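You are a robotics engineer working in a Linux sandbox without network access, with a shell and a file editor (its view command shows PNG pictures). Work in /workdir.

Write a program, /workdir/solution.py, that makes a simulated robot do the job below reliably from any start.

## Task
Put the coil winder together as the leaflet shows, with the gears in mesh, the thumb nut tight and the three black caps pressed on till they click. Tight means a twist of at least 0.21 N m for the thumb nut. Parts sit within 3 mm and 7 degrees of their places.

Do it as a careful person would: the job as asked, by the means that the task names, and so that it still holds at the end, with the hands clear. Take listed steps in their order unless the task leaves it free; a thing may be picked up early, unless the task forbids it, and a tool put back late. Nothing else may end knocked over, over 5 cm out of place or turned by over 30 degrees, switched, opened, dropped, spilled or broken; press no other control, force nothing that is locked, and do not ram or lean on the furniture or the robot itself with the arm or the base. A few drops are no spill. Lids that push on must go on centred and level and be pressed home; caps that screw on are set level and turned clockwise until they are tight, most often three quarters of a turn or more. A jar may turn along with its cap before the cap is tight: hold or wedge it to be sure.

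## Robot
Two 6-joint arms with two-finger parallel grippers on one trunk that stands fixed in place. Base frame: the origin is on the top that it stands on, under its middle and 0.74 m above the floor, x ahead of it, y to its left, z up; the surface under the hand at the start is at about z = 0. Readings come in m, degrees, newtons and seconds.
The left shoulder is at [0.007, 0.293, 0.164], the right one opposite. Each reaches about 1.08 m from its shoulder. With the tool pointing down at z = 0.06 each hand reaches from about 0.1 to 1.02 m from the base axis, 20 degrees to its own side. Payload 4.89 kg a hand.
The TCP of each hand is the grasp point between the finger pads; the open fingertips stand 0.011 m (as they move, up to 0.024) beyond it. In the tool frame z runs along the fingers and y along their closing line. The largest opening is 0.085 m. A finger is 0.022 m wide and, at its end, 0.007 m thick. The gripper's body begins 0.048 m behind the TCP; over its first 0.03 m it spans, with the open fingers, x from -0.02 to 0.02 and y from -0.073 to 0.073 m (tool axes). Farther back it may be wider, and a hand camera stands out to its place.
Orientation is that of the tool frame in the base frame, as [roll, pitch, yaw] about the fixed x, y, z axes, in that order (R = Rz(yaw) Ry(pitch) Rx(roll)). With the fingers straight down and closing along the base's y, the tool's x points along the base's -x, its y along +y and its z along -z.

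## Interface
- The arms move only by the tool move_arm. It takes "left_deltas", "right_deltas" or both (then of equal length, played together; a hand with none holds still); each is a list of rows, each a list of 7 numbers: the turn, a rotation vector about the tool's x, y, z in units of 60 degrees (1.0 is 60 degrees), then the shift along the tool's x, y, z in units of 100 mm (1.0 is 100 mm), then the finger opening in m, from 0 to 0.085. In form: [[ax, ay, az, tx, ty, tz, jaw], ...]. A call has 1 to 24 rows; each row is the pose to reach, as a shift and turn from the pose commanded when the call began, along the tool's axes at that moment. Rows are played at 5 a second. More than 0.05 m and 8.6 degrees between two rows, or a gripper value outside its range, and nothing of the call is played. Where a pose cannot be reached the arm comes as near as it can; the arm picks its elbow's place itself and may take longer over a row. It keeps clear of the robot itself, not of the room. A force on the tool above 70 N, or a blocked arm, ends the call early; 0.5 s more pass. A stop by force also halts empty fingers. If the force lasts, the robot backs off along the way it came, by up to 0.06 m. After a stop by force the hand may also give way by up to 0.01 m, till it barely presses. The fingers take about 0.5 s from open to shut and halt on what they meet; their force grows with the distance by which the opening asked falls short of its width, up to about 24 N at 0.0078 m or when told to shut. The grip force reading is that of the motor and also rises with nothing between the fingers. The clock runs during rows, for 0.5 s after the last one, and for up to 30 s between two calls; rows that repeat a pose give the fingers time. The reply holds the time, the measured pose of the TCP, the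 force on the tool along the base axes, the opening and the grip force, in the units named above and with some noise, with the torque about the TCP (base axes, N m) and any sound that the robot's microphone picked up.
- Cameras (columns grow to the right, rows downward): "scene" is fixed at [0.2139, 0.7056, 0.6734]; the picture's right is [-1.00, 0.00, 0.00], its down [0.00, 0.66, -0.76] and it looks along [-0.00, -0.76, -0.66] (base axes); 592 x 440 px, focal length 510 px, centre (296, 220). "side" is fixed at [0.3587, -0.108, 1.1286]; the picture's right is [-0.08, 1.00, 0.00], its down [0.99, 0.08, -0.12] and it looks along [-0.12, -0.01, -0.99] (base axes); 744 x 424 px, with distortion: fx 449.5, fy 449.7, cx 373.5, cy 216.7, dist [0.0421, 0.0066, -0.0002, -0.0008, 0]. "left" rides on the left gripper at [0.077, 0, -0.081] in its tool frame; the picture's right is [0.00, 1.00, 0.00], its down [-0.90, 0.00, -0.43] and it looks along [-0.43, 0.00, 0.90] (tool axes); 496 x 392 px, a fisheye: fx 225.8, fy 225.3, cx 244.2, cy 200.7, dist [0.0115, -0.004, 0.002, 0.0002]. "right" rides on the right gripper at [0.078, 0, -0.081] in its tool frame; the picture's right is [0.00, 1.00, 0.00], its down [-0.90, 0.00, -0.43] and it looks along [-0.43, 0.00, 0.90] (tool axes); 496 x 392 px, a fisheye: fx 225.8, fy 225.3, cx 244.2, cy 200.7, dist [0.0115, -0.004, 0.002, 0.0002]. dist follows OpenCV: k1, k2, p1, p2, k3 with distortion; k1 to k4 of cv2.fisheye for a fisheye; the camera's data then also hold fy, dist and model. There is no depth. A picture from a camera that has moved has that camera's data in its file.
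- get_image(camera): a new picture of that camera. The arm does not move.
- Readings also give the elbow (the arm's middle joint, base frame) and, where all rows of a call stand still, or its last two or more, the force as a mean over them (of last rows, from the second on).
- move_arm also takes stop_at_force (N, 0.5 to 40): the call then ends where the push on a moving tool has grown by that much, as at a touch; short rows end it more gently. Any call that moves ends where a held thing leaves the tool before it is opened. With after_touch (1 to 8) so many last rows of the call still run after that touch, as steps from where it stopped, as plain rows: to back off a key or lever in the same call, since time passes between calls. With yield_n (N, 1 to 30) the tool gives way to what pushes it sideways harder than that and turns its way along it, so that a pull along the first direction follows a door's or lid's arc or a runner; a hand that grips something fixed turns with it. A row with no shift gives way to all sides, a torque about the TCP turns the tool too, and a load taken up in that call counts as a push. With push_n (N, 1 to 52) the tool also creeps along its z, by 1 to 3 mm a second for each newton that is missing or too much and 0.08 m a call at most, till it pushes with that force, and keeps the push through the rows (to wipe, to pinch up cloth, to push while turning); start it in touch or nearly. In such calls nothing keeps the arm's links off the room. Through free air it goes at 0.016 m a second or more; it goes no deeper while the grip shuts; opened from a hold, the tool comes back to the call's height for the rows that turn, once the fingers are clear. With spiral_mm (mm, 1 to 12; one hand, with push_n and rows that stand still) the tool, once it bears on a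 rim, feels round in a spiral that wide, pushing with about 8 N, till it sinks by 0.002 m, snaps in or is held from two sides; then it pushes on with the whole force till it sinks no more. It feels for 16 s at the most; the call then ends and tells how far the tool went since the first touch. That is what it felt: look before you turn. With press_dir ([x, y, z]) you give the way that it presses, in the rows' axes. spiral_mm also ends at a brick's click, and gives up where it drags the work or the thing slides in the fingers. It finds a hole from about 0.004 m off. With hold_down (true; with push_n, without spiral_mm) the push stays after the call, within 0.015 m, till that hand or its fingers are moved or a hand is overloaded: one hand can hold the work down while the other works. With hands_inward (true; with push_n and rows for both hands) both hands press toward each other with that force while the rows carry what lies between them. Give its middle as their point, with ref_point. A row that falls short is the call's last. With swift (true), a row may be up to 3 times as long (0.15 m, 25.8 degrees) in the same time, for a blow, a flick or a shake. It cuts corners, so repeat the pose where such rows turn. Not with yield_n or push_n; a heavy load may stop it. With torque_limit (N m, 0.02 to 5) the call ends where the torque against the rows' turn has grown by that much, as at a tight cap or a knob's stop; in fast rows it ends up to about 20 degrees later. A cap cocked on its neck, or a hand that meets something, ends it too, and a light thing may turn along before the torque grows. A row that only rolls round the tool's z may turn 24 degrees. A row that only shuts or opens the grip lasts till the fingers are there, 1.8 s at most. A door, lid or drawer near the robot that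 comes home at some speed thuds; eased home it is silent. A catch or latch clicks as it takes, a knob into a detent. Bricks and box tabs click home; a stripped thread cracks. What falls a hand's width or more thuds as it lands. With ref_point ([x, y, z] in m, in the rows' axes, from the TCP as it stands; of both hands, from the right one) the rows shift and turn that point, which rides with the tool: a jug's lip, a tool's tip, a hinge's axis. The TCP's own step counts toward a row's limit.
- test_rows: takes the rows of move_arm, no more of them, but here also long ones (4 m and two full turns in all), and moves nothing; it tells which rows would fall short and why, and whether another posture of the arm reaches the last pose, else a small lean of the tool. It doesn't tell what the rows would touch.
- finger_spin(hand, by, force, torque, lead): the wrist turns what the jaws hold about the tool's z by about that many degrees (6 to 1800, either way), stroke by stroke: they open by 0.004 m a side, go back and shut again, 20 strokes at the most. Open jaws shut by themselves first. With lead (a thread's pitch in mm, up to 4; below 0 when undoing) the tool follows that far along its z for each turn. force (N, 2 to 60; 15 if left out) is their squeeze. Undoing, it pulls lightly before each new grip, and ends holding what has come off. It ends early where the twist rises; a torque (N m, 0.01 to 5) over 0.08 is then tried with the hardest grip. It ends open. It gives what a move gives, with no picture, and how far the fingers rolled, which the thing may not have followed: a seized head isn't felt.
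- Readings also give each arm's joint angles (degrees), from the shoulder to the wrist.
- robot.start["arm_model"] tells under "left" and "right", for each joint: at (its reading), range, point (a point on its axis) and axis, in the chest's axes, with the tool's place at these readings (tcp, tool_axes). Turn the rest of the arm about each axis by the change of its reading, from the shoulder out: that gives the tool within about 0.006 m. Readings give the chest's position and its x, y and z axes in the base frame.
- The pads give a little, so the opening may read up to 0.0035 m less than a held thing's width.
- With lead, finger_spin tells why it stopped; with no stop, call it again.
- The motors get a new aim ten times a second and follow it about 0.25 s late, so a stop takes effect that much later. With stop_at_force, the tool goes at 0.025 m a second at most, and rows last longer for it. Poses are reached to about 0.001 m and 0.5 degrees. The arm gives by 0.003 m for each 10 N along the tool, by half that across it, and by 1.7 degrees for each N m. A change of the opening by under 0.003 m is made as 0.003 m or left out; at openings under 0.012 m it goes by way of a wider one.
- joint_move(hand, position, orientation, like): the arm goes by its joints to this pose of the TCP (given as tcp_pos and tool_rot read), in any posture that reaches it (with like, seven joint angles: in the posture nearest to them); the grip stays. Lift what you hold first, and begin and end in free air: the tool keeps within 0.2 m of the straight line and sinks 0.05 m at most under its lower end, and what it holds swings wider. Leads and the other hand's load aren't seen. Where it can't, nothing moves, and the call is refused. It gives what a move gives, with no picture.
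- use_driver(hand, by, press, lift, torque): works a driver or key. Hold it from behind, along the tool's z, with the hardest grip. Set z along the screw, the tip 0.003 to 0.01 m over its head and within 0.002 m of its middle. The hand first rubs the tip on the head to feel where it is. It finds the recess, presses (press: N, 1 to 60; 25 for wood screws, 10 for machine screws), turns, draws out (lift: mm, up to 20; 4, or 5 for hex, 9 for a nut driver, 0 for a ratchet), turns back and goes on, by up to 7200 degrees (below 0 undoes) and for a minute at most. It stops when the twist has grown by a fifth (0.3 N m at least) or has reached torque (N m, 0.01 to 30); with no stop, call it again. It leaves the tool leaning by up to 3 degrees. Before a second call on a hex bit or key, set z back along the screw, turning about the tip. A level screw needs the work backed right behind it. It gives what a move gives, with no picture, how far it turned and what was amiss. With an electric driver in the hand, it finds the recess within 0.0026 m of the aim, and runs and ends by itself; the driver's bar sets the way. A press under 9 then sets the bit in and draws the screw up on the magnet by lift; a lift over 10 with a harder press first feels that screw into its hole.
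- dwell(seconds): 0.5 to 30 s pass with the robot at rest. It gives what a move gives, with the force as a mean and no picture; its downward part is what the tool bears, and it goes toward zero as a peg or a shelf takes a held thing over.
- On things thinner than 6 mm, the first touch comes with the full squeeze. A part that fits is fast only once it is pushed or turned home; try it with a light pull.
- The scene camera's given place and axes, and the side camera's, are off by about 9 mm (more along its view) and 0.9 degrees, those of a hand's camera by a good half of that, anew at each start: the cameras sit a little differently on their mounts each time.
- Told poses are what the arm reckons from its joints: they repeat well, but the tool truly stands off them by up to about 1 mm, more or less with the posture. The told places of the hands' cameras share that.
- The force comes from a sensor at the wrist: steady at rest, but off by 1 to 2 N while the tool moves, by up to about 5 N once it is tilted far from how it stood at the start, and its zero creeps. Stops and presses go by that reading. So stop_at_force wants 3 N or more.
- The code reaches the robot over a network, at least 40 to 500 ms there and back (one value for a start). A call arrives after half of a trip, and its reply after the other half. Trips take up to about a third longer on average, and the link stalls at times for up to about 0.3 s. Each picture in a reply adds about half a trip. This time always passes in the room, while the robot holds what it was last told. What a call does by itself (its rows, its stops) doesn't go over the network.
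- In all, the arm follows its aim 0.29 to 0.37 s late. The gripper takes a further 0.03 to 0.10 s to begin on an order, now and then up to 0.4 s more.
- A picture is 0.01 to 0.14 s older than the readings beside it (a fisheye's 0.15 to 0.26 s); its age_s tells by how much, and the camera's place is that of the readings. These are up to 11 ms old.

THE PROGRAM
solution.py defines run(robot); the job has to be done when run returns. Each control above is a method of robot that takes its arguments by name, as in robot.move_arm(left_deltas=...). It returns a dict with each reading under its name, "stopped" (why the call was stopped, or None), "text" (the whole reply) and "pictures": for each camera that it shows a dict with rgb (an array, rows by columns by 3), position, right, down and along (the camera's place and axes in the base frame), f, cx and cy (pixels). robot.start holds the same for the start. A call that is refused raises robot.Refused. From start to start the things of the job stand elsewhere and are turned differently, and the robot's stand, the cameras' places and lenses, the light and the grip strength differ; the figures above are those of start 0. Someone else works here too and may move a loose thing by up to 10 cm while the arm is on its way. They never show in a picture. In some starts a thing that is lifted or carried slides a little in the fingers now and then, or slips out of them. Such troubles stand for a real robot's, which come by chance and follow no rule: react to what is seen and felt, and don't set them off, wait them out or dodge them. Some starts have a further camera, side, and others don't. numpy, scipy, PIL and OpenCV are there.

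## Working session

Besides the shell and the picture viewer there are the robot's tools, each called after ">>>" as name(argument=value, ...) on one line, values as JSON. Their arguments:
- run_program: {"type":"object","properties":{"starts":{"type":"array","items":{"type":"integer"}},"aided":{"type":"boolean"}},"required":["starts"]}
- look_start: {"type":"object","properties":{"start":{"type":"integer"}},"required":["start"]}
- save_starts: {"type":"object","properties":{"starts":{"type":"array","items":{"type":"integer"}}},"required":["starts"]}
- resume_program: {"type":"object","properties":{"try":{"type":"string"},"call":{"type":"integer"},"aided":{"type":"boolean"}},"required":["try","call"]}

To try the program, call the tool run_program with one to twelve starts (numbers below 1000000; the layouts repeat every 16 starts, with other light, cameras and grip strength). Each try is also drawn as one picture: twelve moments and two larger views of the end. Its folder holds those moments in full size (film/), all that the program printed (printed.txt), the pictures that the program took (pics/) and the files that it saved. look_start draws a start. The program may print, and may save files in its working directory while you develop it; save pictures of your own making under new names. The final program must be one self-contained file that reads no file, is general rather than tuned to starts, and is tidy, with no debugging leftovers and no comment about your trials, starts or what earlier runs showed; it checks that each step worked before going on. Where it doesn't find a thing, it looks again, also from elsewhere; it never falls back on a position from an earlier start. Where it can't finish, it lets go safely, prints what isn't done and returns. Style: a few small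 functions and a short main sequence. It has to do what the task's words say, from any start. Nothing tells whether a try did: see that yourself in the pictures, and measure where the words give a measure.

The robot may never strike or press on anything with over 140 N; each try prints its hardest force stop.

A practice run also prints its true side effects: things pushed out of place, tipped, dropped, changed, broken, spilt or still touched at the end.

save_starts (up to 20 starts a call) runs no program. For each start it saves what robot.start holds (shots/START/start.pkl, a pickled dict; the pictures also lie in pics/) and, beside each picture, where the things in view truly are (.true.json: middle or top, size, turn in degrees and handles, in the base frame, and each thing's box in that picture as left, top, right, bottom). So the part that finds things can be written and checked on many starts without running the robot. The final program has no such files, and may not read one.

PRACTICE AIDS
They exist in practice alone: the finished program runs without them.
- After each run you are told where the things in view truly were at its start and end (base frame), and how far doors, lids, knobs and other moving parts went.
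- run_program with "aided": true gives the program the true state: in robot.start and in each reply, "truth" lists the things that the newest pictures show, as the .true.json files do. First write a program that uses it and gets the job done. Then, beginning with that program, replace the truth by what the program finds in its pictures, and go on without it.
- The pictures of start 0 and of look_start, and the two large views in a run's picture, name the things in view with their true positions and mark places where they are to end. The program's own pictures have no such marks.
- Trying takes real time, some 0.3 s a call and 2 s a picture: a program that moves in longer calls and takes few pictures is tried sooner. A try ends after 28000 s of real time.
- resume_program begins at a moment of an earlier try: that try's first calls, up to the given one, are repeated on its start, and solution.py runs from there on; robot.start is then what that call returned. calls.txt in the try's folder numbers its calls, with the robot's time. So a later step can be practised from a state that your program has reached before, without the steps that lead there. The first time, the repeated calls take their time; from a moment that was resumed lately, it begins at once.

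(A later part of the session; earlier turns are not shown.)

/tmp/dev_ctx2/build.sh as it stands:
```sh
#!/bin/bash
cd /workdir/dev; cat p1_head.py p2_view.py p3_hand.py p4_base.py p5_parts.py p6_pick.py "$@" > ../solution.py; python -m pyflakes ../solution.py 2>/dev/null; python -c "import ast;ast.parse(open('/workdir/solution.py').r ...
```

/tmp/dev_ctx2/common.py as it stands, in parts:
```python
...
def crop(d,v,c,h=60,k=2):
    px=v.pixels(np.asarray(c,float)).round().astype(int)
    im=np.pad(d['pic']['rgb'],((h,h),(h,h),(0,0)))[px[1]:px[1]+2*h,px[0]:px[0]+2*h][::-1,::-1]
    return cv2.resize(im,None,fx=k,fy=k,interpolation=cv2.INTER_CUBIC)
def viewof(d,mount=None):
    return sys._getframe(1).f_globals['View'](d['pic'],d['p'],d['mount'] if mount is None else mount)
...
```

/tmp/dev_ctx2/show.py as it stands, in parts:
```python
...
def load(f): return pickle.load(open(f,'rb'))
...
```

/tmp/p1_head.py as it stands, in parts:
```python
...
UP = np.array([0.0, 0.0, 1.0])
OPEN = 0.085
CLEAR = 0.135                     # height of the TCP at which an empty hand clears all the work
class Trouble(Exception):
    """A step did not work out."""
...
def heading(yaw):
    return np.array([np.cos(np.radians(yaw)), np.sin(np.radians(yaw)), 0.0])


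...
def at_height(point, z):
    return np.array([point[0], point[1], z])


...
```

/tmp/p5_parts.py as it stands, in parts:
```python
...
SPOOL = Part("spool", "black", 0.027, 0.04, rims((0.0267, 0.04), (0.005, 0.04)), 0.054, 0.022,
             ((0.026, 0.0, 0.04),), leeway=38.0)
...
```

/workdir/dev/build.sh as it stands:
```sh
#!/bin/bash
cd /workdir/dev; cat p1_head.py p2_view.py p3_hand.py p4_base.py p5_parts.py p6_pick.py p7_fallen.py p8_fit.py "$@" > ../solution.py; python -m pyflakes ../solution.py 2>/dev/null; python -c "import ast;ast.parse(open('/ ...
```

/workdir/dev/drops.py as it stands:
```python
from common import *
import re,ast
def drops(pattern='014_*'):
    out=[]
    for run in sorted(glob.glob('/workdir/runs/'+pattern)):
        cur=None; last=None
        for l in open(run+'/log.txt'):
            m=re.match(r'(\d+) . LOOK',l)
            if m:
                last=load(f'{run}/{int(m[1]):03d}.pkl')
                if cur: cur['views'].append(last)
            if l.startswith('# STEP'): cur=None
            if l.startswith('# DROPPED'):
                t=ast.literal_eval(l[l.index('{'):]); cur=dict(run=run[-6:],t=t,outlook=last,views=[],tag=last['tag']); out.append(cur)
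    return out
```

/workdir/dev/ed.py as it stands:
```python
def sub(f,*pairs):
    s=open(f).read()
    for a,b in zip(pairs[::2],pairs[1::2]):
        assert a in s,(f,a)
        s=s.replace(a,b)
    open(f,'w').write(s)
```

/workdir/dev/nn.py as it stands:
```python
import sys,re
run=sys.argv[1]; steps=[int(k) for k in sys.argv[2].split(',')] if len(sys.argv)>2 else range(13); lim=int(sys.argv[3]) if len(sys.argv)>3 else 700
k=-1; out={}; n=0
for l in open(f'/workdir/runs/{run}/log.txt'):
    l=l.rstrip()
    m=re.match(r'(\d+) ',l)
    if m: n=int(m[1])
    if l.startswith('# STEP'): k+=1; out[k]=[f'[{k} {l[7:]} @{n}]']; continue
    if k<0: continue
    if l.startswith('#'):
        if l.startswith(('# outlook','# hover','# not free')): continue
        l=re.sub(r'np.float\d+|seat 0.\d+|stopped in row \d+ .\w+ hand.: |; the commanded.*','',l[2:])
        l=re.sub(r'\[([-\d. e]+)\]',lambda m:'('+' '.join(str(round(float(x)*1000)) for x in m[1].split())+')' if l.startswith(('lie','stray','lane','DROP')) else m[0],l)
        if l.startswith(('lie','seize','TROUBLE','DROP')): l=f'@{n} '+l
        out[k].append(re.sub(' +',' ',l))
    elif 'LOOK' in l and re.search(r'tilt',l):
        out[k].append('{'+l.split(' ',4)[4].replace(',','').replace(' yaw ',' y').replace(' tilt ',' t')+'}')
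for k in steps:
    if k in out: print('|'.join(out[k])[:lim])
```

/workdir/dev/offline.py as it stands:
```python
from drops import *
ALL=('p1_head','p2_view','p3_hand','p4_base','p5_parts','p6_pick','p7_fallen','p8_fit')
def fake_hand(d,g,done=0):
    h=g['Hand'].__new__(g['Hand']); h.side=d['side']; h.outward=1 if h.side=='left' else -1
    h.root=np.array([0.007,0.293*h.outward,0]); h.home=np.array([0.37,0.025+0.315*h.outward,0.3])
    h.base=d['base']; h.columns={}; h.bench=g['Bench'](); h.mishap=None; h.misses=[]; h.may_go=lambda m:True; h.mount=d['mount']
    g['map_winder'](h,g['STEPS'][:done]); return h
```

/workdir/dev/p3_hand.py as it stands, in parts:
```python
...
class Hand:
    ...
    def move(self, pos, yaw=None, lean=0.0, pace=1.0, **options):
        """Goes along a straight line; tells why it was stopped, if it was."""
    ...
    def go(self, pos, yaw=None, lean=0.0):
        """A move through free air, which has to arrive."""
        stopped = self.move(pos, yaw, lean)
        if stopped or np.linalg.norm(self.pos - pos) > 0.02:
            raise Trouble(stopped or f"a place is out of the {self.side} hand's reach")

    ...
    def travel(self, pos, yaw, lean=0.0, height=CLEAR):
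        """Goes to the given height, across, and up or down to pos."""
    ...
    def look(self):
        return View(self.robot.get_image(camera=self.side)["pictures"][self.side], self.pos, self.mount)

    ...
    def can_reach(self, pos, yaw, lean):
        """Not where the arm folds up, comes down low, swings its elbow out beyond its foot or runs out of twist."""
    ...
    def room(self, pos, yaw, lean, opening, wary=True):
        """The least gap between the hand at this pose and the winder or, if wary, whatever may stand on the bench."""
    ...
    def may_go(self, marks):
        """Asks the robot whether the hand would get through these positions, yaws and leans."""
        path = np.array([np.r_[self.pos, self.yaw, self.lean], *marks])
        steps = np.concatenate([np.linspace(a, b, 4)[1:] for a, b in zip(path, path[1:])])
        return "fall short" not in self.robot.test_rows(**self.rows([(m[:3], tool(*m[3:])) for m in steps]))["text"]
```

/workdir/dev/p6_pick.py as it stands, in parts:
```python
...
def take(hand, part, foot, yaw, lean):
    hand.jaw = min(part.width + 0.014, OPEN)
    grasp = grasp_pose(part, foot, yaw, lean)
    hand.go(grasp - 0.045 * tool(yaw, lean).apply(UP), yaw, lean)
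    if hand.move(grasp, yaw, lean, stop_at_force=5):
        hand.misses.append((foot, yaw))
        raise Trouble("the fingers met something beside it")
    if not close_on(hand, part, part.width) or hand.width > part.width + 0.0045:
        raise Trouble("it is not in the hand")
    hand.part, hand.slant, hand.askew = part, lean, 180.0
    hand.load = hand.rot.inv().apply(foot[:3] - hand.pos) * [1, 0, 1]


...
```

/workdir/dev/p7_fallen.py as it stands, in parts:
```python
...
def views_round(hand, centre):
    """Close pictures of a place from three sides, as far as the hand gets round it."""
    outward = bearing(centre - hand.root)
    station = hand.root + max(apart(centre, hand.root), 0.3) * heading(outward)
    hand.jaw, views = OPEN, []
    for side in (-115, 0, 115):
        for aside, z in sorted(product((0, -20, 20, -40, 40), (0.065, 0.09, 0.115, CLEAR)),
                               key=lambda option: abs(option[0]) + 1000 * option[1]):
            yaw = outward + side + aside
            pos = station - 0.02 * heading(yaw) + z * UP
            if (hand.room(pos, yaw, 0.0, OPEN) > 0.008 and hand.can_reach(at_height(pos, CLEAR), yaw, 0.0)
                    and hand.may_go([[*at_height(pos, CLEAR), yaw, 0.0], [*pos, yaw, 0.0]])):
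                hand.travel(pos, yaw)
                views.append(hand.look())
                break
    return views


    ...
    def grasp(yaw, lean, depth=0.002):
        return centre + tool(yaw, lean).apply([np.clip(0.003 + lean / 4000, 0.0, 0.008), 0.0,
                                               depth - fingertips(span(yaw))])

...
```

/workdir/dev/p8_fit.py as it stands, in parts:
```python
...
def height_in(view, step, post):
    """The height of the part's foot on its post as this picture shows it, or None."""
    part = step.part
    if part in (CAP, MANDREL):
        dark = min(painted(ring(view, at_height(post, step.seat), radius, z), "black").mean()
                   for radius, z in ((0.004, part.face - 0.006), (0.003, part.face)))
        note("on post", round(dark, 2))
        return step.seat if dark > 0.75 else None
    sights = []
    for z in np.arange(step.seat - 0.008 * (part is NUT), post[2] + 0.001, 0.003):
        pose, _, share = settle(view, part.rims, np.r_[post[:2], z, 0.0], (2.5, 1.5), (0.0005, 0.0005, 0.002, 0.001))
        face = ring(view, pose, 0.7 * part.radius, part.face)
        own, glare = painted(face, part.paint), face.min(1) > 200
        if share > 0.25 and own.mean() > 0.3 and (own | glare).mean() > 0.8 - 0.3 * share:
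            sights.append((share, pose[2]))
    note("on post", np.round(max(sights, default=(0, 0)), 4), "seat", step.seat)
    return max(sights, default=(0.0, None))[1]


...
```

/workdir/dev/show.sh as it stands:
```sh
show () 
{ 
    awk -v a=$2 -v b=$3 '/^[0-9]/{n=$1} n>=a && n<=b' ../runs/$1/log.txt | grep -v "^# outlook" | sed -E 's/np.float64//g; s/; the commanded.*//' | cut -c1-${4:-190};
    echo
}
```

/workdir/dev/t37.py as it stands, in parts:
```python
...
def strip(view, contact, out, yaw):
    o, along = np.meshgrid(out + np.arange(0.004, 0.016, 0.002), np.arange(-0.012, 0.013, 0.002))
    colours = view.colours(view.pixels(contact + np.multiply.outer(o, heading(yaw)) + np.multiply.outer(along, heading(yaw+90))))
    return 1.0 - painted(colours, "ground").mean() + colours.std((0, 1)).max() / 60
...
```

>>> run_program(starts=[0,6,13], aided=true)

```text
start 0: the program ran to its end; ended at 1348 s after 650 calls; force stops 0; side effects: none; picture: runs/025_start0/film.png
truly, at the start (base frame, m): brake pad middle [0.166, 0.198, 0.008], turned -72.0 degrees; brake pad middle [0.336, 0.158, 0.008], turned -72.0 degrees; wire spool middle [0.305, 0.237, 0.024], turned -72.0 degrees; pressure plate middle [0.265, 0.135, 0.008], turned -72.0 degrees; guide pulley middle [0.193, 0.112, 0.011], turned -72.0 degrees; chuck pinion middle [0.21, -0.358, 0.022], turned -83.0 degrees; idler gear middle [0.225, -0.447, 0.014], turned -83.0 degrees; crank gear middle [0.358, -0.422, 0.023], turned -83.0 degrees; winding mandrel middle [0.464, -0.144, 0.032], turned -94.0 degrees; thumb nut middle [0.232, 0.219, 0.012], turned -72.0 degrees; push cap middle [0.279, -0.345, 0.011], turned -83.0 degrees; push cap middle [0.28, -0.401, 0.011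], turned -83.0 degrees; push cap middle [0.343, -0.338, 0.011], turned -83.0 degrees; leaflet middle [0.64, -0.053, 0.133], turned -97.0 degrees; mandrel holder middle [0.464, -0.144, 0.009], turned -94.0 degrees; small carton middle [0.707, 0.36, 0.045], turned -84.0 degrees
truly, at the end (base frame, m): brake pad middle [0.327, 0.028, 0.018], turned 5.0 degrees; brake pad middle [0.327, 0.028, 0.065], turned -54.0 degrees; wire spool middle [0.327, 0.028, 0.041], turned 100.0 degrees; pressure plate middle [0.328, 0.028, 0.073], turned 73.0 degrees; guide pulley middle [0.545, 0.073, 0.017], turned -7.0 degrees; chuck pinion middle [0.21, -0.358, 0.022], turned -83.0 degrees; idler gear middle [0.225, -0.447, 0.014], turned -83.0 degrees; crank gear middle [0.358, -0.422, 0.023], turned -83.0 degrees; winding mandrel middle [0.464, -0.144, 0.032], turned -94.0 degrees; thumb nut middle [0.327, 0.028, 0.085], turned 159.0 degrees; push cap middle [0.279, -0.345, 0.011], turned -83.0 degrees; push cap middle [0.28, -0.401, 0.011], turned -83.0 degrees; push cap middle [0.343, -0.338, 0.011], turned -83.0 degrees; mandrel holder middle [0.464, -0.144, 0.009], turned -94.0 degrees; leaflet middle [0.64, -0.053, 0.133], turned -97.0 degrees; gear tray middle [0.29, -0.399, 0.008], turned -83.0 degrees
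brake pad: stopped in row 4 (left hand): the held thing left the tool; the commanded pose is now the measured one
spool: induced slip
brake pad: induced slip
thumb nut: induced slip
guide pulley: induced slip
guide pulley: it was not found
guide pulley: it was not found
guide pulley: it was not found
BUDGET

start 6: the program ran to its end; ended at 1211 s after 604 calls; force stops 0; side effects: none; picture: runs/025_start6/film.png
truly, at the start (base frame, m): brake pad middle [0.211, 0.346, 0.008], turned -80.0 degrees; brake pad middle [0.374, 0.283, 0.008], turned -80.0 degrees; wire spool middle [0.354, 0.366, 0.024], turned -80.0 degrees; pressure plate middle [0.3, 0.27, 0.008], turned -80.0 degrees; guide pulley middle [0.226, 0.258, 0.011], turned -80.0 degrees; chuck pinion middle [0.262, -0.255, 0.022], turned -88.0 degrees; idler gear middle [0.271, -0.345, 0.014], turned -88.0 degrees; crank gear middle [0.405, -0.33, 0.023], turned -88.0 degrees; winding mandrel middle [0.452, -0.009, 0.032], turned -110.0 degrees; thumb nut middle [0.28, 0.358, 0.012], turned -80.0 degrees; push cap middle [0.332, -0.248, 0.011], turned -88.0 degrees; push cap middle [0.329, -0.303, 0.011], turned -88.0 degrees; push cap middle [0.397, -0.245, 0.011], turned -88.0 degrees; small carton middle [0.657, 0.41, 0.045], turned -84.0 degrees; leaflet middle [0.615, 0.004, 0.133], turned -94.0 degrees; mandrel holder middle [0.451, -0.009, 0.009], turned -110.0 degrees
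truly, at the end (base frame, m): brake pad middle [0.277, 0.078, 0.018], turned 122.0 degrees; brake pad middle [0.277, 0.078, 0.065], turned -5.0 degrees; wire spool middle [0.277, 0.078, 0.041], turned -70.0 degrees; pressure plate middle [0.277, 0.078, 0.073], turned 45.0 degrees; guide pulley middle [0.255, 0.016, 0.042], turned -127.0 degrees; chuck pinion middle [0.262, -0.255, 0.022], turned -88.0 degrees; idler gear middle [0.271, -0.345, 0.014], turned -88.0 degrees; crank gear middle [0.405, -0.33, 0.023], turned -88.0 degrees; winding mandrel middle [0.452, -0.009, 0.032], turned -110.0 degrees; thumb nut middle [0.277, 0.078, 0.085], turned -118.0 degrees; push cap middle [0.332, -0.248, 0.011], turned -88.0 degrees; push cap middle [0.329, -0.303, 0.011], turned -88.0 degrees; push cap middle [0.397, -0.245, 0.011], turned -88.0 degrees; gear tray middle [0.339, -0.302, 0.008], turned -88.0 degrees; spool parts tray middle [0.292, 0.315, 0.008], turned -80.0 degrees; small carton middle [0.657, 0.41, 0.045], turned -84.0 degrees
spool: induced slip
brake pad: induced slip
brake pad: stopped in row 1 (left hand): the held thing left the tool; the commanded pose is now the measured one
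pressure plate: stopped in row 4 (left hand): the held thing left the tool; the commanded pose is now the measured one
thumb nut: induced slip
guide pulley: induced slip

start 13: the program ran to its end; ended at 1483 s after 650 calls; force stops 0; side effects: none; picture: runs/025_start13/film.png
truly, at the start (base frame, m): brake pad middle [0.352, 0.403, 0.008], turned -101.0 degrees; brake pad middle [0.481, 0.286, 0.008], turned -101.0 degrees; wire spool middle [0.493, 0.37, 0.024], turned -101.0 degrees; pressure plate middle [0.408, 0.3, 0.008], turned -101.0 degrees; guide pulley middle [0.334, 0.315, 0.011], turned -101.0 degrees; chuck pinion middle [0.235, -0.266, 0.022], turned -94.0 degrees; idler gear middle [0.233, -0.356, 0.014], turned -94.0 degrees; crank gear middle [0.369, -0.356, 0.023], turned -94.0 degrees; winding mandrel middle [0.489, -0.07, 0.032], turned -100.0 degrees; thumb nut middle [0.42, 0.389, 0.012], turned -101.0 degrees; push cap middle [0.305, -0.266, 0.011], turned -94.0 degrees; push cap middle [0.296, -0.321, 0.011], turned -94.0 degrees; push cap middle [0.37, -0.271, 0.011], turned -94.0 degrees; leaflet middle [0.657, -0.013, 0.133], turned -92.0 degrees; small carton middle [0.707, 0.46, 0.045], turned -84.0 degrees; mandrel holder middle [0.488, -0.07, 0.009], turned -100.0 degrees
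truly, at the end (base frame, m): brake pad middle [0.327, 0.128, 0.018], turned -11.0 degrees; brake pad middle [0.327, 0.128, 0.065], turned 44.0 degrees; wire spool middle [0.328, 0.128, 0.041], turned 6.0 degrees; pressure plate middle [0.328, 0.128, 0.073], turned 7.0 degrees; guide pulley middle [0.293, 0.187, 0.007], turned 148.0 degrees; chuck pinion middle [0.235, -0.266, 0.022], turned -94.0 degrees; idler gear middle [0.233, -0.356, 0.014], turned -94.0 degrees; crank gear middle [0.369, -0.356, 0.023], turned -94.0 degrees; winding mandrel middle [0.489, -0.07, 0.032], turned -100.0 degrees; thumb nut middle [0.327, 0.128, 0.085], turned 171.0 degrees; push cap middle [0.305, -0.266, 0.011], turned -94.0 degrees; push cap middle [0.296, -0.321, 0.011], turned -94.0 degrees; push cap middle [0.37, -0.271, 0.011], turned -94.0 degrees; gear tray middle [0.306, -0.322, 0.008], turned -94.0 degrees; mandrel holder middle [0.488, -0.07, 0.009], turned -100.0 degrees; leaflet middle [0.657, -0.013, 0.133], turned -92.0 degrees
spool: induced slip
spool: it is not in the hand
spool: it is not in the hand
spool: it is not in the hand
spool: it is not in the hand
spool: it is not in the hand
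brake pad: induced slip
thumb nut: induced slip
guide pulley: induced slip
guide pulley: the fingers met something beside it
guide pulley: the fingers met something beside it
guide pulley: the fingers met something beside it
guide pulley: the fingers met something beside it
guide pulley: the fingers met something beside it
guide pulley: the fingers met something beside it
BUDGET
```

```bash
cd /workdir/dev; for s in 0 6 13; do python nn.py 025_start$s 1,2,4,5 1300; echo; done
```

```text
[1 spool @111]|@128 DROP spool (315 134 135)|@128 TROUBLE spool induced slip|{brake pad [342 152 8] y-73.0 t1; wire spool [310 183 28] y-76.0 t9}|on post [0 0] |stray (310 174 12) 0.85|flat 0 0|@164 lie (310 184 28) tilt 8 to 140 merit 0.8|@164 seize -70 -8.0 slant -1 drawback 0.74|lane (400 325 0) 0 -0.126 (0 0 0)|{brake pad [343 152 8] y-73.0 t0; wire spool [401 327 20] y-6.0 t0}|flat 2 0.0007|foot 0.021 |{wire spool [327 28 42] y100.0 t0}|on post [0.6897 0.0231] 
[2 brake pad @216]|@233 DROP brake pad (324 10 135)|@233 TROUBLE brake pad induced slip|{brake pad [333 83 19] y67.0 t176}|on post [0 0] |on post [0 0] |stray (333 86 12) 0.5|flat 1 0.0|@271 lie (333 82 20) tilt 3 to -73 merit 0.57|@271 seize -133 0.0 slant -2 drawback 0.34|lane (400 325 0) 0 -0.126 (0 0 0)|flat 3 0.0013|foot 0.0609 |{brake pad [327 28 66] y-54.0 t180; pressure plate [266 134 8] y-72.0 t0; guide pulley [194 111 11] y-72.0 t0; thumb nut [233 218 12] y-72.0 t0; spool parts tray [252 177 8] y-72.0 t0}|on post [0.6575 0.0641] 
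[4 thumb nut @365]|lane (400 325 0) 0 -0.126 (0 0 4000)|{thumb nut [401 326 8] y-113.0 t0}|@403 DROP thumb nut (378 234 135)|@403 TROUBLE thumb nut induced slip|{thumb nut [389 280 8] y-120.0 t0}|on post [0 0] |on post [0 0] |stray (388 277 12) 1.0|flat 3 0.0013|foot 0.0853 |{thumb nut [327 28 93] y-8.0 t0}|on post [0.9839 0.0857] |{brake pad [327 28 65] y-54.0 t180; wire spool [327 28 41] y100.0 t0; pressure plate [328 28 73] y73.0 t0; thumb nut [327 28 85] y159.0 t0}|on post [0.9516 0.0785] 
[5 guide pulley @473]|lane (400 325 0) 0 -0.126 (0 0 8000)|{guide pulley [401 326 7] y-6.0 t0}|@513 DROP guide pulley (320 25 134)|@513 TROUBLE guide pulley induced slip|{guide pulley [545 73 17] y-7.0 t90}|on post [0 0] |on post [0 0] |stray (549 78 12) 0.53|flat 0 0|stray (609 170 12) 0.42|flat 0 0|@551 TROUBLE guide pulley it was not found|on post [0 0] |on post [0 0] |stray (548 77 12) 0.48|flat 0 0|stray (571 154 12) 0.21|flat 0 0|@587 TROUBLE guide pulley it was not found|on post [0 0] |on post [0 0] |stray (608 168 12) 0.35|flat 0 0|stray (548 74 12) 0.4|flat 0 0|stray (568 151 12) 0.22|flat 0 0|@623 TROUBLE guide pulley it was not found|on post [0 0] |on post [0 0] |stray (548 76 12) 0.46|flat 0 0|stray (606 170 12) 0.39|flat 0 0|stray (568 152 12) 0.23|flat 0 0

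[1 spool @65]|@82 DROP spool (279 78 134)|@82 TROUBLE spool induced slip|{wire spool [296 194 31] y83.0 t147}|on post [0 0] |stray (297 187 12) 0.9|flat 0 0|@118 lie (296 195 30) tilt 33 to -79 merit 0.9|@118 seize -79 0.0 slant -33 drawback 0.57|lane (375 150 0) 0 -0.072 (0 0 0)|flat 3 0.0026|foot 0.0214 |{wire spool [277 78 42] y-70.0 t180}|on post [0.7241 0.0232] 
[2 brake pad @168]|@185 DROP brake pad (274 69 136)|@185 TROUBLE brake pad induced slip|{brake pad [311 143 4] y60.0 t180}|on post [0 0] |on post [0 0] |stray (310 147 12) 0.92|flat 3 0.0008|lane (375 150 0) 0 -0.072 (0 0 4000)|@257 TROUBLE brake pad the held thing left the tool|lane (375 150 0) 0 -0.072 (0 0 0)|{brake pad [375 150 4] y-136.0 t180}|on post [0 0] |on post [0 0] |stray (372 154 12) 0.9|flat 3 0.0009|foot 0.0611 |{brake pad [277 78 66] y-5.0 t180}|on post [0.7671 0.0621] 
[4 thumb nut @391]|lane (375 150 0) 0 -0.072 (0 0 8000)|{thumb nut [375 151 8] y-70.0 t0}|@431 DROP thumb nut (290 87 135)|@431 TROUBLE thumb nut induced slip|{thumb nut [355 170 8] y-71.0 t0}|on post [0 0] |on post [0 0] |stray (354 167 12) 1.0|flat 3 0.001|foot 0.0853 |{thumb nut [277 78 93] y60.0 t0}|on post [1. 0.0861] |{brake pad [277 78 65] y-5.0 t180; wire spool [277 78 41] y-70.0 t180; pressure plate [277 78 73] y45.0 t0; thumb nut [277 78 85] y-118.0 t0}|on post [1. 0.079] 
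[5 guide pulley @501]|lane (375 150 0) 0 -0.072 (0 0 8000)|{guide pulley [376 150 7] y-36.0 t0}|@541 DROP guide pulley (314 82 135)|@541 TROUBLE guide pulley induced slip|{guide pulley [349 120 7] y142.0 t180}|on post [0 0] |on post [0 0] |stray (349 122 12) 0.99|flat 3 0.0005|foot 0.0573 |foot 0.0349|{guide pulley [255 16 42] y-127.0 t180}|on post [0.8955 0.0351] 

[1 spool @42]|@59 DROP spool (355 170 134)|@59 TROUBLE spool induced slip|{wire spool [385 211 20] y-104.0 t0}|on post [0.3678 0.0802] |@67 TROUBLE spool it is not in the hand|on post [0.3448 0.0813] |@73 TROUBLE spool it is not in the hand|on post [0.3103 0.0747] |@79 TROUBLE spool it is not in the hand|on post [0.3908 0.0733] |@85 TROUBLE spool it is not in the hand|on post [0.2644 0.0852] |@91 TROUBLE spool it is not in the hand|on post [0 0] |stray (388 206 12) 0.87|flat 3 0.0029|foot 0.0214 |{wire spool [327 128 42] y7.0 t0}|on post [0.7586 0.0236] 
[2 brake pad @145]|@162 DROP brake pad (398 200 135)|@162 TROUBLE brake pad induced slip|{brake pad [396 198 4] y-99.0 t0}|on post [0 0] |on post [0 0] |stray (393 196 12) 0.92|flat 3 0.0014|foot 0.0858 |foot 0.0588|{brake pad [327 128 66] y45.0 t0}|on post [0.6712 0.0618] 
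[4 thumb nut @242]|@259 DROP thumb nut (377 270 135)|@259 TROUBLE thumb nut induced slip|{thumb nut [393 311 12] y-110.0 t0}|on post [0 0] |on post [0 0] |stray (393 308 12) 0.94|flat 3 0.0014|foot 0.0852 |{thumb nut [327 128 93] y-3.0 t0}|on post [1. 0.0864] |{brake pad [327 128 65] y45.0 t0; wire spool [327 128 41] y7.0 t0; pressure plate [327 128 73] y9.0 t0; thumb nut [327 128 85] y171.0 t0}|on post [0.9516 0.0785] 
[5 guide pulley @329]|@346 DROP guide pulley (308 101 135)|@346 TROUBLE guide pulley induced slip|{guide pulley [292 185 7] y146.0 t180}|on post [0 0] |on post [0 0] |stray (291 186 12) 0.99|flat 2 0.0006|@395 TROUBLE guide pulley the fingers met something beside it|on post [0 0] |on post [0 0] |stray (292 186 12) 0.99|@436 lie (292 186 11) tilt 8 to -151 merit 0.76|draw out 180 -91 0|flat 1 0.0|stray (580 200 12) 0.23|flat 0 0|@460 TROUBLE guide pulley the fingers met something beside it|on post [0 0] |on post [0 0] |stray (292 188 12) 0.99|@501 lie (292 188 12) tilt 9 to -168 merit 0.77|draw out 210 -60 0|{guide pulley [293 187 7] y148.0 t180}|flat 1 0.0|@525 TROUBLE guide pulley the fingers met something beside it|on post [0 0] |on post [0 0] |@560 TROUBLE guide pulley the fingers met something beside it|on post [0 0] |on post [0 0] |@596 TROUBLE guide pulley the fingers met something beside it|on post [0 0] |on post [0 0] |@631 TROUBLE guide pulley the fingers met something beside it|{wire spool [328 128 41] y6.0 t0; pressure plate [328 128 73] y7.0 t0}|on post [0 0] |on post [0 0] 
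```

```bash
cd /workdir/dev; grep -E "draw_out<|touch<draw|take<take_upright \{|take<take_upright  .*FORCE" ../runs/025_start13/log.txt | awk '$1>380' | cut -c1-175; grep -E "LOOK (hover|views_round)" ../runs/025_start13/log.txt | awk '$1>370 && $1<460{print $1}' | xargs; source show.sh; show 025_start6 252 259 170
```

```text
395 l 953s take<take_upright {'stop_at_force': 5} p=[291.5 185.3  34.9] y=-60.3 t=0.1 F=[0.0, 1.0, 2.6] Tz=0.02 w=47.9 g=0.1 stopped in row 2 (left hand): FORCE
441 l 1053s touch<draw_out {'stop_at_force': 4} p=[289.5 185.8  37.6] y=-90.6 t=0.3 F=[-0.1, 1.0, 1.3] Tz=0.01 w=0.0 g=23.8 stopped in row 21 (left hand): FORCE
442 l 1056s draw_out<righted {'push_n': 4} p=[254.4 186.1  36.1] y=-90.6 t=0.2 F=[0.3, 0.7, 1.1] Tz=0.01 w=0.0 g=23.9 
460 l 1088s take<take_upright {'stop_at_force': 5} p=[291.5 187.4  34.8] y=-30.4 t=0.2 F=[0.9, 1.3, 2.4] Tz=0.02 w=47.9 g=0.0 stopped in row 2 (left hand): FORCE
506 l 1187s touch<draw_out {'stop_at_force': 4} p=[289.7 186.3  37.5] y=-60.3 t=0.3 F=[0.5, 0.7, 0.6] Tz=0.0 w=0.0 g=33.6 stopped in row 21 (left hand): FORCE
507 l 1189s draw_out<righted {'push_n': 4} p=[258.7 169.   36.4] y=-60.4 t=0.3 F=[0.6, 0.5, 0.8] Tz=0.0 w=0.0 g=33.0 
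525 l 1223s take<take_upright {'stop_at_force': 5} p=[291.7 187.6  34.8] y=-60.1 t=0.0 F=[0.3, 0.5, 2.4] Tz=0.0 w=47.9 g=0.2 stopped in row 2 (left hand): FORCE
560 l 1296s take<take_upright {'stop_at_force': 5} p=[291.5 187.9  27.4] y=-90.1 t=0.2 F=[-0.1, 0.3, 1.7] Tz=-0.01 w=47.9 g=0.2 stopped in row 3 (left hand): FORCE
596 l 1369s take<take_upright {'stop_at_force': 5} p=[291.6 187.3  35. ] y=-30.0 t=0.3 F=[0.8, 1.3, 2.0] Tz=0.01 w=47.9 g=0.1 stopped in row 2 (left hand): FORCE
631 l 1442s take<take_upright {'stop_at_force': 5} p=[291.5 187.5  36.3] y=-120.2 t=0.3 F=[0.8, 2.1, 2.9] Tz=0.04 w=47.9 g=0.0 stopped in row 2 (left hand): FORCE
376 381 387 392 426 431 436 448 457
253 l 440s take<take_upright  p=[374.2 149.4  68.9] y=-40.4 t=0.3 F=[0.0, 0.4, 0.0] Tz=0.01 w=54.0 g=0.1 
254 l 443s take<take_upright {'stop_at_force': 5} p=[374.8 149.4  23.9] y=-40.8 t=0.2 F=[0.0, 0.6, 0.2] Tz=0.02 w=54.0 g=0.1 
255 l 445s grip<close_on  p=[374.8 149.4  24.4] y=-40.8 t=0.2 F=[0.1, 0.7, 0.7] Tz=0.01 w=35.9 g=2.2 
256 l 446s rise<back_out  p=[374.9 149.3  99.1] y=-40.8 t=0.2 F=[-0.1, 0.5, -0.6] Tz=-0.01 w=35.9 g=2.4 
257 l 447s rise<back_out  p=[374.6 149.7 113.3] y=-40.8 t=0.2 F=[-0.5, 0.6, -0.2] Tz=0.0 w=35.9 g=1.9 stopped in row 1 (left hand): the held thing left the tool;  is now 
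# TROUBLE brake pad stopped in row 1 (left hand): the held thing left the tool
258 l 448s rise<back_out  p=[374.3 149.7 135. ] y=-40.8 t=0.2 F=[0.4, 0.6, -0.3] Tz=-0.01 w=35.9 g=2.5 
# lane [0.375 0.15  0.   ] 0 -0.072 [-0.  0.  0.]
```

```bash
cd /workdir/dev; cat > t35.py <<'EOF'
from offline import *
use(*ALL)
def row(run,ns,c,h=80):
    ims=[]
    for n in ns:
        d=load(f'/workdir/runs/{run}/{n:03d}.pkl'); ims.append(crop(d,viewof(d),c,h,2))
    return np.hstack(ims)
if __name__=='__main__':
    cv2.imwrite('/workdir/v/a.png',np.vstack([row('025_start13',(376,381,387,392),[0.292,0.185,0.011])])[...,::-1])
EOF
python t35.py; source show.sh; show 025_start6 260 268 150
```

```text
260 l 454s travel<carry  p=[375.2 149.8 134.8] y=-0.1 t=0.1 F=[0.0, 0.3, -0.1] Tz=-0.01 w=35.9 g=2.7 
261 l 455s travel<carry  p=[374.8 150.5  45.4] y=-0.1 t=0.1 F=[-0.1, 0.3, 0.3] Tz=0.01 w=35.9 g=2.2 
262 l 459s touch<put_down {'stop_at_force': 4} p=[374.9 150.4  23.5] y=-0.1 t=0.1 F=[-0.2, 0.2, 0.1] Tz=0.01 w=35.9 g=2.6 stopped in row 13 (left hand
263 l 460s grip<release  p=[375.  150.4  23.6] y=-0.1 t=0.1 F=[-0.4, 0.5, -0.4] Tz=0.01 w=49.6 g=0.0 
264 l 462s rise<release  p=[374.8 150.3  84.3] y=-0.1 t=0.1 F=[-0.4, 0.4, -0.9] Tz=-0.02 w=49.6 g=0.1 
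265 l 463s rise<back_out  p=[374.7 150.4  99.1] y=-0.1 t=0.4 F=[-0.4, 0.8, -0.6] Tz=0.0 w=49.6 g=0.2 
266 l 464s rise<back_out  p=[375.5 150.1 135.2] y=-0.1 t=0.2 F=[0.0, 0.6, -0.6] Tz=-0.01 w=49.6 g=0.0 
267 l 468s travel<on_post  p=[277.1  76.9 135.3] y=90.0 t=0.1 F=[0.1, 0.5, -0.3] Tz=0.0 w=85.1 g=0.1 
268 l LOOK on_post<fit brake pad [375, 150, 4] yaw -136.0 tilt 180
# on post [0 0] seat 0.062
```

View /workdir/v/a.png

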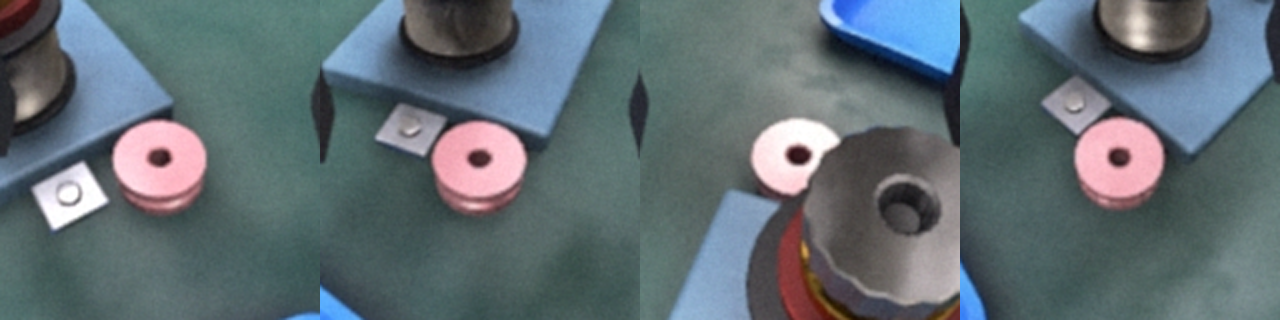

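```bash
cd /workdir/dev; python nn.py 025_start0 0 600; python nn.py 025_start6 3 600; grep -h -B2 "held thing left the tool;" ../runs/0{1[2-9],2[0-5]}_start*/log.txt | grep -E "^[0-9]" | grep -B1 "held thing" | grep -v "^--" | sed -E 's/ F=.*Tz=[-0-9.]*//; s/stopped in //; s/\((left|right) hand.*//' | cut -c1-130 | head -40; cat > t39.py <<'EOF'
import re,glob,collections
D=collections.defaultdict(list)
for f in glob.glob('/workdir/runs/0[12][0-9]_start*/log.txt'):
    if int(f[14:17])<13: continue
    part=None
    for l in open(f):
        if l.startswith('# STEP'): part=l[7:].strip()
        m=re.match(r'# on post \[([\d.]+)\s+([\d.]+)\s*\]',l)
        if m and float(m[1])>0: D[part].append(round(float(m[1]),2))
for k,v in D.items(): print(k,len(v),sorted(v)[:9])
EOF
python t39.py
```

```text
[0 brake pad @17]|lane (400 350 0) 0 -0.115 (0 0 24000)|{brake pad [400 350 4] y-99.0 t0; small carton [707 360 45] y-84.0 t0}|@53 TROUBLE brake pad the held thing left the tool|{brake pad [400 349 4] y-98.0 t0}|on post [0 0] |on post [0 0] |stray (397 349 12) 0.88|flat 3 0.0016|foot 0.0197 |{brake pad [327 28 18] y5.0 t0}|on post [0.6849 0.0145] 
[3 pressure plate @320]|@333 TROUBLE pressure plate the held thing left the tool|{pressure plate [299 270 8] y-77.0 t0}|on post [0 0] |on post [0 0] |stray (299 270 12) 0.26|flat 2 0.0012|foot 0.07 |{pressure plate [277 78 74] y45.0 t0}|on post [0.8594 0.0722] 
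59 l LOOK check_hold<line_up brake pad [327, 29, 104] yaw 2.0 tilt 0
60 l 103s sink<lower {'stop_at_force': 4} p=[326.7  27.9  82.4] y=90.2 t=0.1 w=37.2 g=1.8 row 2 
46 l LOOK check_hold<line_up brake pad [327, 129, 104] yaw 42.0 tilt 0
47 l 76s sink<lower {'stop_at_force': 4} p=[327.1 127.4  43. ] y=90.1 t=0.3 w=36.9 g=0.9 row 4 
80 l 139s take<pick {'stop_at_force': 5} p=[238.3 359.7  30.8] y=-18.6 t=20.2 w=54.0 g=0.0 
81 l 141s grip<take  p=[238.5 359.6  30.3] y=-18.6 t=20.2 w=38.0 g=0.2 row 3 
98 l LOOK check_hold<line_up brake pad [326, 129, 104] yaw 55.0 tilt 0
99 l 173s sink<lower {'stop_at_force': 4} p=[326.6 126.9  84.6] y=89.9 t=0.1 w=37.2 g=2.5 row 3 
46 l LOOK check_hold<line_up brake pad [277, 178, 104] yaw 39.0 tilt 0
47 l 81s sink<lower {'stop_at_force': 4} p=[276.8 178.2  82.3] y=90.2 t=0.3 w=37.2 g=2.1 row 2 
115 l 200s take<pick {'stop_at_force': 5} p=[162.4  19.9  24.2] y=-75.7 t=0.2 w=54.1 g=0.2 
116 l 202s grip<take  p=[162.3  19.9  24.4] y=-75.7 t=0.2 w=37.2 g=2.4 row 3 
46 l LOOK check_hold<line_up brake pad [327, 128, 104] yaw 52.0 tilt 0
47 l 74s sink<lower {'stop_at_force': 4} p=[327.2 128.3  43.7] y=89.9 t=0.0 w=37.2 g=1.5 row 4 
82 l 129s go<travel  p=[213.5  59.2  46.4] y=-60.1 t=20.2 w=37.2 g=1.6 
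83 l 131s put_down<pick {'stop_at_force': 3} p=[213.6  58.9  25.2] y=-60.0 t=20.2 w=37.2 g=1.7 row 2 
53 l LOOK check_hold<line_up brake pad [277, 179, 104] yaw 22.0 tilt 1
54 l 94s sink<lower {'stop_at_force': 4} p=[276.8 178.4  46.8] y=89.9 t=0.2 w=36.9 g=1.6 row 3 
71 l 127s grip<take  p=[340.3 399.1  46.1] y=-4.5 t=0.1 w=52.4 g=29.1 
72 l 128s travel<line_up  p=[340.  399.1 134.3] y=-4.5 t=0.1 w=42.0 g=0.1 row 4 
90 l 159s grip<take  p=[341.5 399.5  46.4] y=-4.4 t=0.4 w=52.0 g=36.9 
91 l 160s travel<line_up  p=[341.5 399.3 134.9] y=-4.0 t=0.3 w=44.4 g=0.1 row 4 
262 l 624s travel<line_up  p=[211.6  60.2 135.3] y=-67.1 t=0.1 w=34.0 g=31.6 
263 l 627s travel<line_up  p=[271.3  64.6 134.6] y=32.7 t=0.2 w=24.5 g=0.0 heard: thud row 13 
108 l 163s take<pick {'stop_at_force': 5} p=[209.4  60.8  23.9] y=-67.2 t=0.0 w=54.0 g=0.0 
109 l 165s grip<take  p=[209.4  60.8  24.4] y=-67.2 t=0.0 w=37.6 g=1.7 row 3 
69 l LOOK check_hold<line_up brake pad [276, 78, 104] yaw 33.0 tilt 1
70 l 112s sink<lower {'stop_at_force': 4} p=[277.4  76.8  42.9] y=89.8 t=0.2 w=36.4 g=2.3 row 4 
242 l 552s travel<line_up  p=[163.   19.8 134.9] y=-75.7 t=0.2 w=34.0 g=37.1 
243 l 556s travel<line_up  p=[229.7  89.7 134.7] y=44.1 t=0.4 w=24.1 g=0.1 heard: thud row 16 
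113 l LOOK check_hold<line_up brake pad [327, 129, 104] yaw 11.0 tilt 1
114 l 183s sink<lower {'stop_at_force': 4} p=[326.9 128.1  84.6] y=90.0 t=0.3 w=36.7 g=2.1 row 3 
53 l LOOK check_hold<line_up brake pad [327, 130, 104] yaw 41.0 tilt 0; guide pulley [284, 284, 11] yaw -59.0 tilt 0
54 l 91s sink<lower {'stop_at_force': 4} p=[327.4 127.4  97.8] y=90.2 t=0.2 w=36.7 g=1.7 row 1 
115 l LOOK check_hold<line_up brake pad [327, 28, 104] yaw 80.0 tilt 0
116 l 185s sink<lower {'stop_at_force': 4} p=[327.3  27.6  86.8] y=89.8 t=0.1 w=36.8 g=0.9 row 2 
53 l 84s travel<put_down  p=[163.7  37.9  47.2] y=-59.8 t=24.2 w=37.2 g=2.0 
54 l 86s put_down<pick {'stop_at_force': 3} p=[163.9  37.2  25.2] y=-59.9 t=24.2 w=37.2 g=2.6 row 2 
64 l 99s take<pick {'stop_at_force': 5} p=[162.6  39.4  24. ] y=-75.1 t=0.3 w=54.0 g=0.2 
65 l 100s grip<take  p=[162.6  39.5  24.2] y=-75.1 t=0.3 w=37.2 g=2.1 row 3 
brake pad 26 [0.66, 0.67, 0.68, 0.68, 0.7, 0.71, 0.71, 0.73, 0.74]
spool 18 [0.26, 0.31, 0.34, 0.37, 0.39, 0.69, 0.72, 0.76, 0.77]
pressure plate 13 [0.67, 0.78, 0.78, 0.8, 0.81, 0.81, 0.83, 0.83, 0.84]
thumb nut 32 [0.27, 0.39, 0.42, 0.44, 0.45, 0.45, 0.47, 0.47, 0.48]
guide pulley 11 [0.72, 0.73, 0.73, 0.75, 0.76, 0.78, 0.78, 0.79, 0.81]
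chuck pinion 18 [0.89, 0.94, 0.94, 0.96, 0.96, 0.98, 1.0, 1.0, 1.0]
idler gear 10 [0.54, 0.62, 0.62, 0.63, 0.65, 0.65, 0.73, 0.73, 0.77]
crank gear 9 [0.37, 0.4, 0.42, 0.44, 0.44, 0.46, 0.46, 0.48, 0.56]
```

```bash
cd /workdir/dev; python - <<'EOF'
from ed import sub
sub('p8_fit.py','''        if share > 0.25 and own.mean() > 0.3 and (own | glare).mean() > 0.8 - 0.3 * share:
''','''        if share > (0.5 if part is SPOOL else 0.25) and own.mean() > 0.3 and (own | glare).mean() > 0.8 - 0.3 * share:
''')
sub('p6_pick.py','''    if hand.move(grasp, yaw, lean, stop_at_force=5):
        hand.misses.append((foot, yaw))
        raise Trouble("the fingers met something beside it")
''','''    if hand.move(grasp, yaw, lean, stop_at_force=5):
        if hand.pos[2] - grasp[2] > part.face - part.tips - 0.0065:
            hand.misses.append((foot, yaw))
            raise Trouble("the fingers met something beside it")
        hand.go(hand.pos + 0.002 * UP, yaw, lean)
''')
sub('p7_fallen.py','''    hand.jaw, views = OPEN, []
    for side in (-115, 0, 115):
        for aside, z in sorted(product((0, -20, 20, -40, 40), (0.065, 0.09, 0.115, CLEAR)),
                               key=lambda option: abs(option[0]) + 1000 * option[1]):
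            yaw = outward + side + aside
            pos = station - 0.02 * heading(yaw) + z * UP
            if (hand.room(pos, yaw, 0.0, OPEN) > 0.008 and hand.can_reach(at_height(pos, CLEAR), yaw, 0.0)
                    and hand.may_go([[*at_height(pos, CLEAR), yaw, 0.0], [*pos, yaw, 0.0]])):
                hand.travel(pos, yaw)
                views.append(hand.look())
                break
    return views
''','''    options = sorted(product(range(-80, 81, 20), (0.02, 0.06, 0.09), (0.065, 0.09, 0.115, CLEAR)),
                     key=lambda option: abs(option[0]) + 1000 * (option[1] + option[2]))
    hand.jaw, views = OPEN, {}
    for side in (-115, 0, 115):
        for aside, back, z in options:
            yaw = outward + side + aside
            pos = station - back * heading(yaw) + z * UP
            if (all(abs(yaw - other) > 30 for other in views) and hand.room(pos, yaw, 0.0, OPEN) > 0.008
                    and hand.can_reach(at_height(pos, CLEAR), yaw, 0.0)
                    and hand.may_go([[*at_height(pos, CLEAR), yaw, 0.0], [*pos, yaw, 0.0]])):
                hand.travel(pos, yaw)
                views[yaw] = hand.look()
                break
    return list(views.values())
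''')
EOF
cat > plan.py <<'EOF'
BUDGET = 516 + 300
RESUME = ('025_start0', 516, (0, 1, 2, 3, 4), (5,))
EOF
./build.sh spy.py resume.py plan.py; source show.sh; show 025_start0 514 518 80; show 025_start13 347 351 80
```

```text
514 l 1085s grip<release  p=[320.2  25.2 133.9] y=-15.5 t=0.3 F=[0.5, -1.0, 0.3]
515 l 1086s rise<release  p=[320.2  25.1 194.3] y=-15.5 t=0.2 F=[-0.5, -0.1, -0.
516 l 1088s travel<on_post  p=[320.4  25.7 134.4] y=-15.5 t=0.1 F=[0.6, -1.1, 0.
517 l 1092s travel<on_post  p=[305.  -34.6 135.1] y=90.1 t=0.1 F=[0.3, -0.9, 0.6
518 l 1093s travel<on_post  p=[304.9 -34.6 109.9] y=90.0 t=0.0 F=[0.4, -0.5, 1.4

347 l 856s grip<release  p=[307.7 101.  134.8] y=-20.9 t=0.5 F=[0.5, 0.3, 0.9] T
348 l 858s rise<release  p=[308.  101.8 194.2] y=-20.8 t=0.1 F=[0.2, 0.5, 0.3] T
349 l 860s travel<on_post  p=[308.3 101.7 135.4] y=-20.9 t=0.1 F=[0.1, 0.2, 1.0]
350 l 864s travel<on_post  p=[305.4  65.7 134.7] y=90.0 t=0.1 F=[0.4, 1.1, 0.8] 
351 l 865s travel<on_post  p=[304.7  66.3 110.6] y=90.0 t=0.4 F=[0.0, 0.5, 1.2] 
```

>>> resume_program(try="025_start0", call=516, aided=true)

```text
start 0: the program ran to its end; ended at 1459 s after 227 calls; force stops 0; side effects: none; picture: runs/026_start0/film.png
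truly, at the start (base frame, m): brake pad middle [0.166, 0.198, 0.008], turned -72.0 degrees; brake pad middle [0.336, 0.158, 0.008], turned -72.0 degrees; wire spool middle [0.305, 0.237, 0.024], turned -72.0 degrees; pressure plate middle [0.265, 0.135, 0.008], turned -72.0 degrees; guide pulley middle [0.193, 0.112, 0.011], turned -72.0 degrees; chuck pinion middle [0.21, -0.358, 0.022], turned -83.0 degrees; idler gear middle [0.225, -0.447, 0.014], turned -83.0 degrees; crank gear middle [0.358, -0.422, 0.023], turned -83.0 degrees; winding mandrel middle [0.464, -0.144, 0.032], turned -94.0 degrees; thumb nut middle [0.232, 0.219, 0.012], turned -72.0 degrees; push cap middle [0.279, -0.345, 0.011], turned -83.0 degrees; push cap middle [0.28, -0.401, 0.011], turned -83.0 degrees; push cap middle [0.343, -0.338, 0.011], turned -83.0 degrees; leaflet middle [0.64, -0.053, 0.133], turned -97.0 degrees; mandrel holder middle [0.464, -0.144, 0.009], turned -94.0 degrees; small carton middle [0.707, 0.36, 0.045], turned -84.0 degrees
truly, at the end (base frame, m): 
guide pulley: the fingers did not get hold of it
guide pulley: the fingers did not get hold of it
```

```bash
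cd /workdir/dev; R=$(ls -t ../runs | head -1); echo $R; python nn.py $R 0 2000; cat > plan.py <<'EOF'
BUDGET = 349 + 250
RESUME = ('025_start13', 349, (0, 1, 2, 3, 4), (5,))
EOF
./build.sh spy.py resume.py plan.py
```

```text
026_start0
[0 guide pulley @0]|{leaflet [640 -53 133] y-97.0 t0}|stray (549 78 12) 0.46|flat 0 0|@541 lie (571 103 15) tilt 49 to -176 merit 0.46|@541 seize 4 0.0 slant 49 drawback 12.89|@547 TROUBLE guide pulley the fingers did not get hold of it|on post [0 0] |on post [0 0] |stray (548 78 12) 0.49|flat 0 0|@581 lie (527 78 48) tilt 34 to 159 merit 0.39|draw out 105 9 0|{small carton [707 360 45] y-84.0 t0}|flat 0 0|@601 lie (558 111 28) tilt 51 to 179 merit 0.42|draw out 150 -122 0|flat 0 0|@621 lie (561 142 29) tilt 78 to -13 merit 0.6|@621 seize -28 0.0 slant 102 drawback 11.75|@628 TROUBLE guide pulley the fingers did not get hold of it|on post [0 0] |on post [0 0] |stray (547 76 12) 0.48|flat 0 0|@662 lie (526 77 49) tilt 37 to -180 merit 0.34|draw out 225 -52 0|flat 0 0|@682 lie (546 71 20) tilt 35 to 175 merit 0.42|draw out 210 -66 0|{guide pulley [536 74 17] y-2.0 t90}|flat 0 0|@703 lie (539 80 32) tilt 39 to 152 merit 0.33|draw out 135 40 0|flat 3 0.0009|foot 0.035 |on post [0.7463 0.035 ] 
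```

>>> resume_program(try="025_start13", call=349, aided=true)

```text
start 13: the program ran to its end; ended at 1346 s after 233 calls; force stops 0; side effects: none; picture: runs/027_start13/film.png
truly, at the start (base frame, m): brake pad middle [0.352, 0.403, 0.008], turned -101.0 degrees; brake pad middle [0.481, 0.286, 0.008], turned -101.0 degrees; wire spool middle [0.493, 0.37, 0.024], turned -101.0 degrees; pressure plate middle [0.408, 0.3, 0.008], turned -101.0 degrees; guide pulley middle [0.334, 0.315, 0.011], turned -101.0 degrees; chuck pinion middle [0.235, -0.266, 0.022], turned -94.0 degrees; idler gear middle [0.233, -0.356, 0.014], turned -94.0 degrees; crank gear middle [0.369, -0.356, 0.023], turned -94.0 degrees; winding mandrel middle [0.489, -0.07, 0.032], turned -100.0 degrees; thumb nut middle [0.42, 0.389, 0.012], turned -101.0 degrees; push cap middle [0.305, -0.266, 0.011], turned -94.0 degrees; push cap middle [0.296, -0.321, 0.011], turned -94.0 degrees; push cap middle [0.37, -0.271, 0.011], turned -94.0 degrees; leaflet middle [0.657, -0.013, 0.133], turned -92.0 degrees; small carton middle [0.707, 0.46, 0.045], turned -84.0 degrees; mandrel holder middle [0.488, -0.07, 0.009], turned -100.0 degrees
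truly, at the end (base frame, m): brake pad middle [0.327, 0.128, 0.018], turned -11.0 degrees; brake pad middle [0.327, 0.128, 0.065], turned 45.0 degrees; wire spool middle [0.327, 0.128, 0.041], turned 7.0 degrees; pressure plate middle [0.327, 0.128, 0.073], turned 9.0 degrees; guide pulley middle [0.305, 0.066, 0.042], turned -33.0 degrees; chuck pinion middle [0.235, -0.266, 0.022], turned -94.0 degrees; idler gear middle [0.233, -0.356, 0.014], turned -94.0 degrees; crank gear middle [0.369, -0.356, 0.023], turned -94.0 degrees; winding mandrel middle [0.489, -0.07, 0.032], turned -100.0 degrees; thumb nut middle [0.327, 0.128, 0.085], turned 171.0 degrees; push cap middle [0.305, -0.266, 0.011], turned -94.0 degrees; push cap middle [0.296, -0.321, 0.011], turned -94.0 degrees; push cap middle [0.37, -0.271, 0.011], turned -94.0 degrees; mandrel holder middle [0.488, -0.07, 0.009], turned -100.0 degrees; gear tray middle [0.306, -0.322, 0.008], turned -94.0 degrees; spool parts tray middle [0.417, 0.344, 0.008], turned -101.0 degrees
guide pulley: the fingers met something beside it
guide pulley: the fingers met something beside it
guide pulley: the fingers met something beside it
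```

```bash
cd /workdir/dev; R=$(ls -t ../runs | head -1); echo $R; python nn.py $R 0 2000
```

```text
027_start13
[0 guide pulley @0]|{leaflet [657 -13 133] y-92.0 t0}|stray (291 186 12) 0.98|flat 2 0.0012|@388 TROUBLE guide pulley the fingers met something beside it|on post [0 0] |on post [0 0] |stray (291 186 12) 0.99|@430 lie (292 186 10) tilt 3 to -148 merit 0.77|draw out 180 -91 0|flat 2 0.0005|@460 TROUBLE guide pulley the fingers met something beside it|on post [0 0] |on post [0 0] |stray (291 185 12) 1.0|@502 lie (292 186 10) tilt 3 to -147 merit 0.75|draw out 210 -61 0|flat 2 0.0004|@534 TROUBLE guide pulley the fingers met something beside it|on post [0 0] |on post [0 0] |foot 0.0346 |{guide pulley [305 66 42] y-33.0 t180}|on post [0.791 0.0352] 
```

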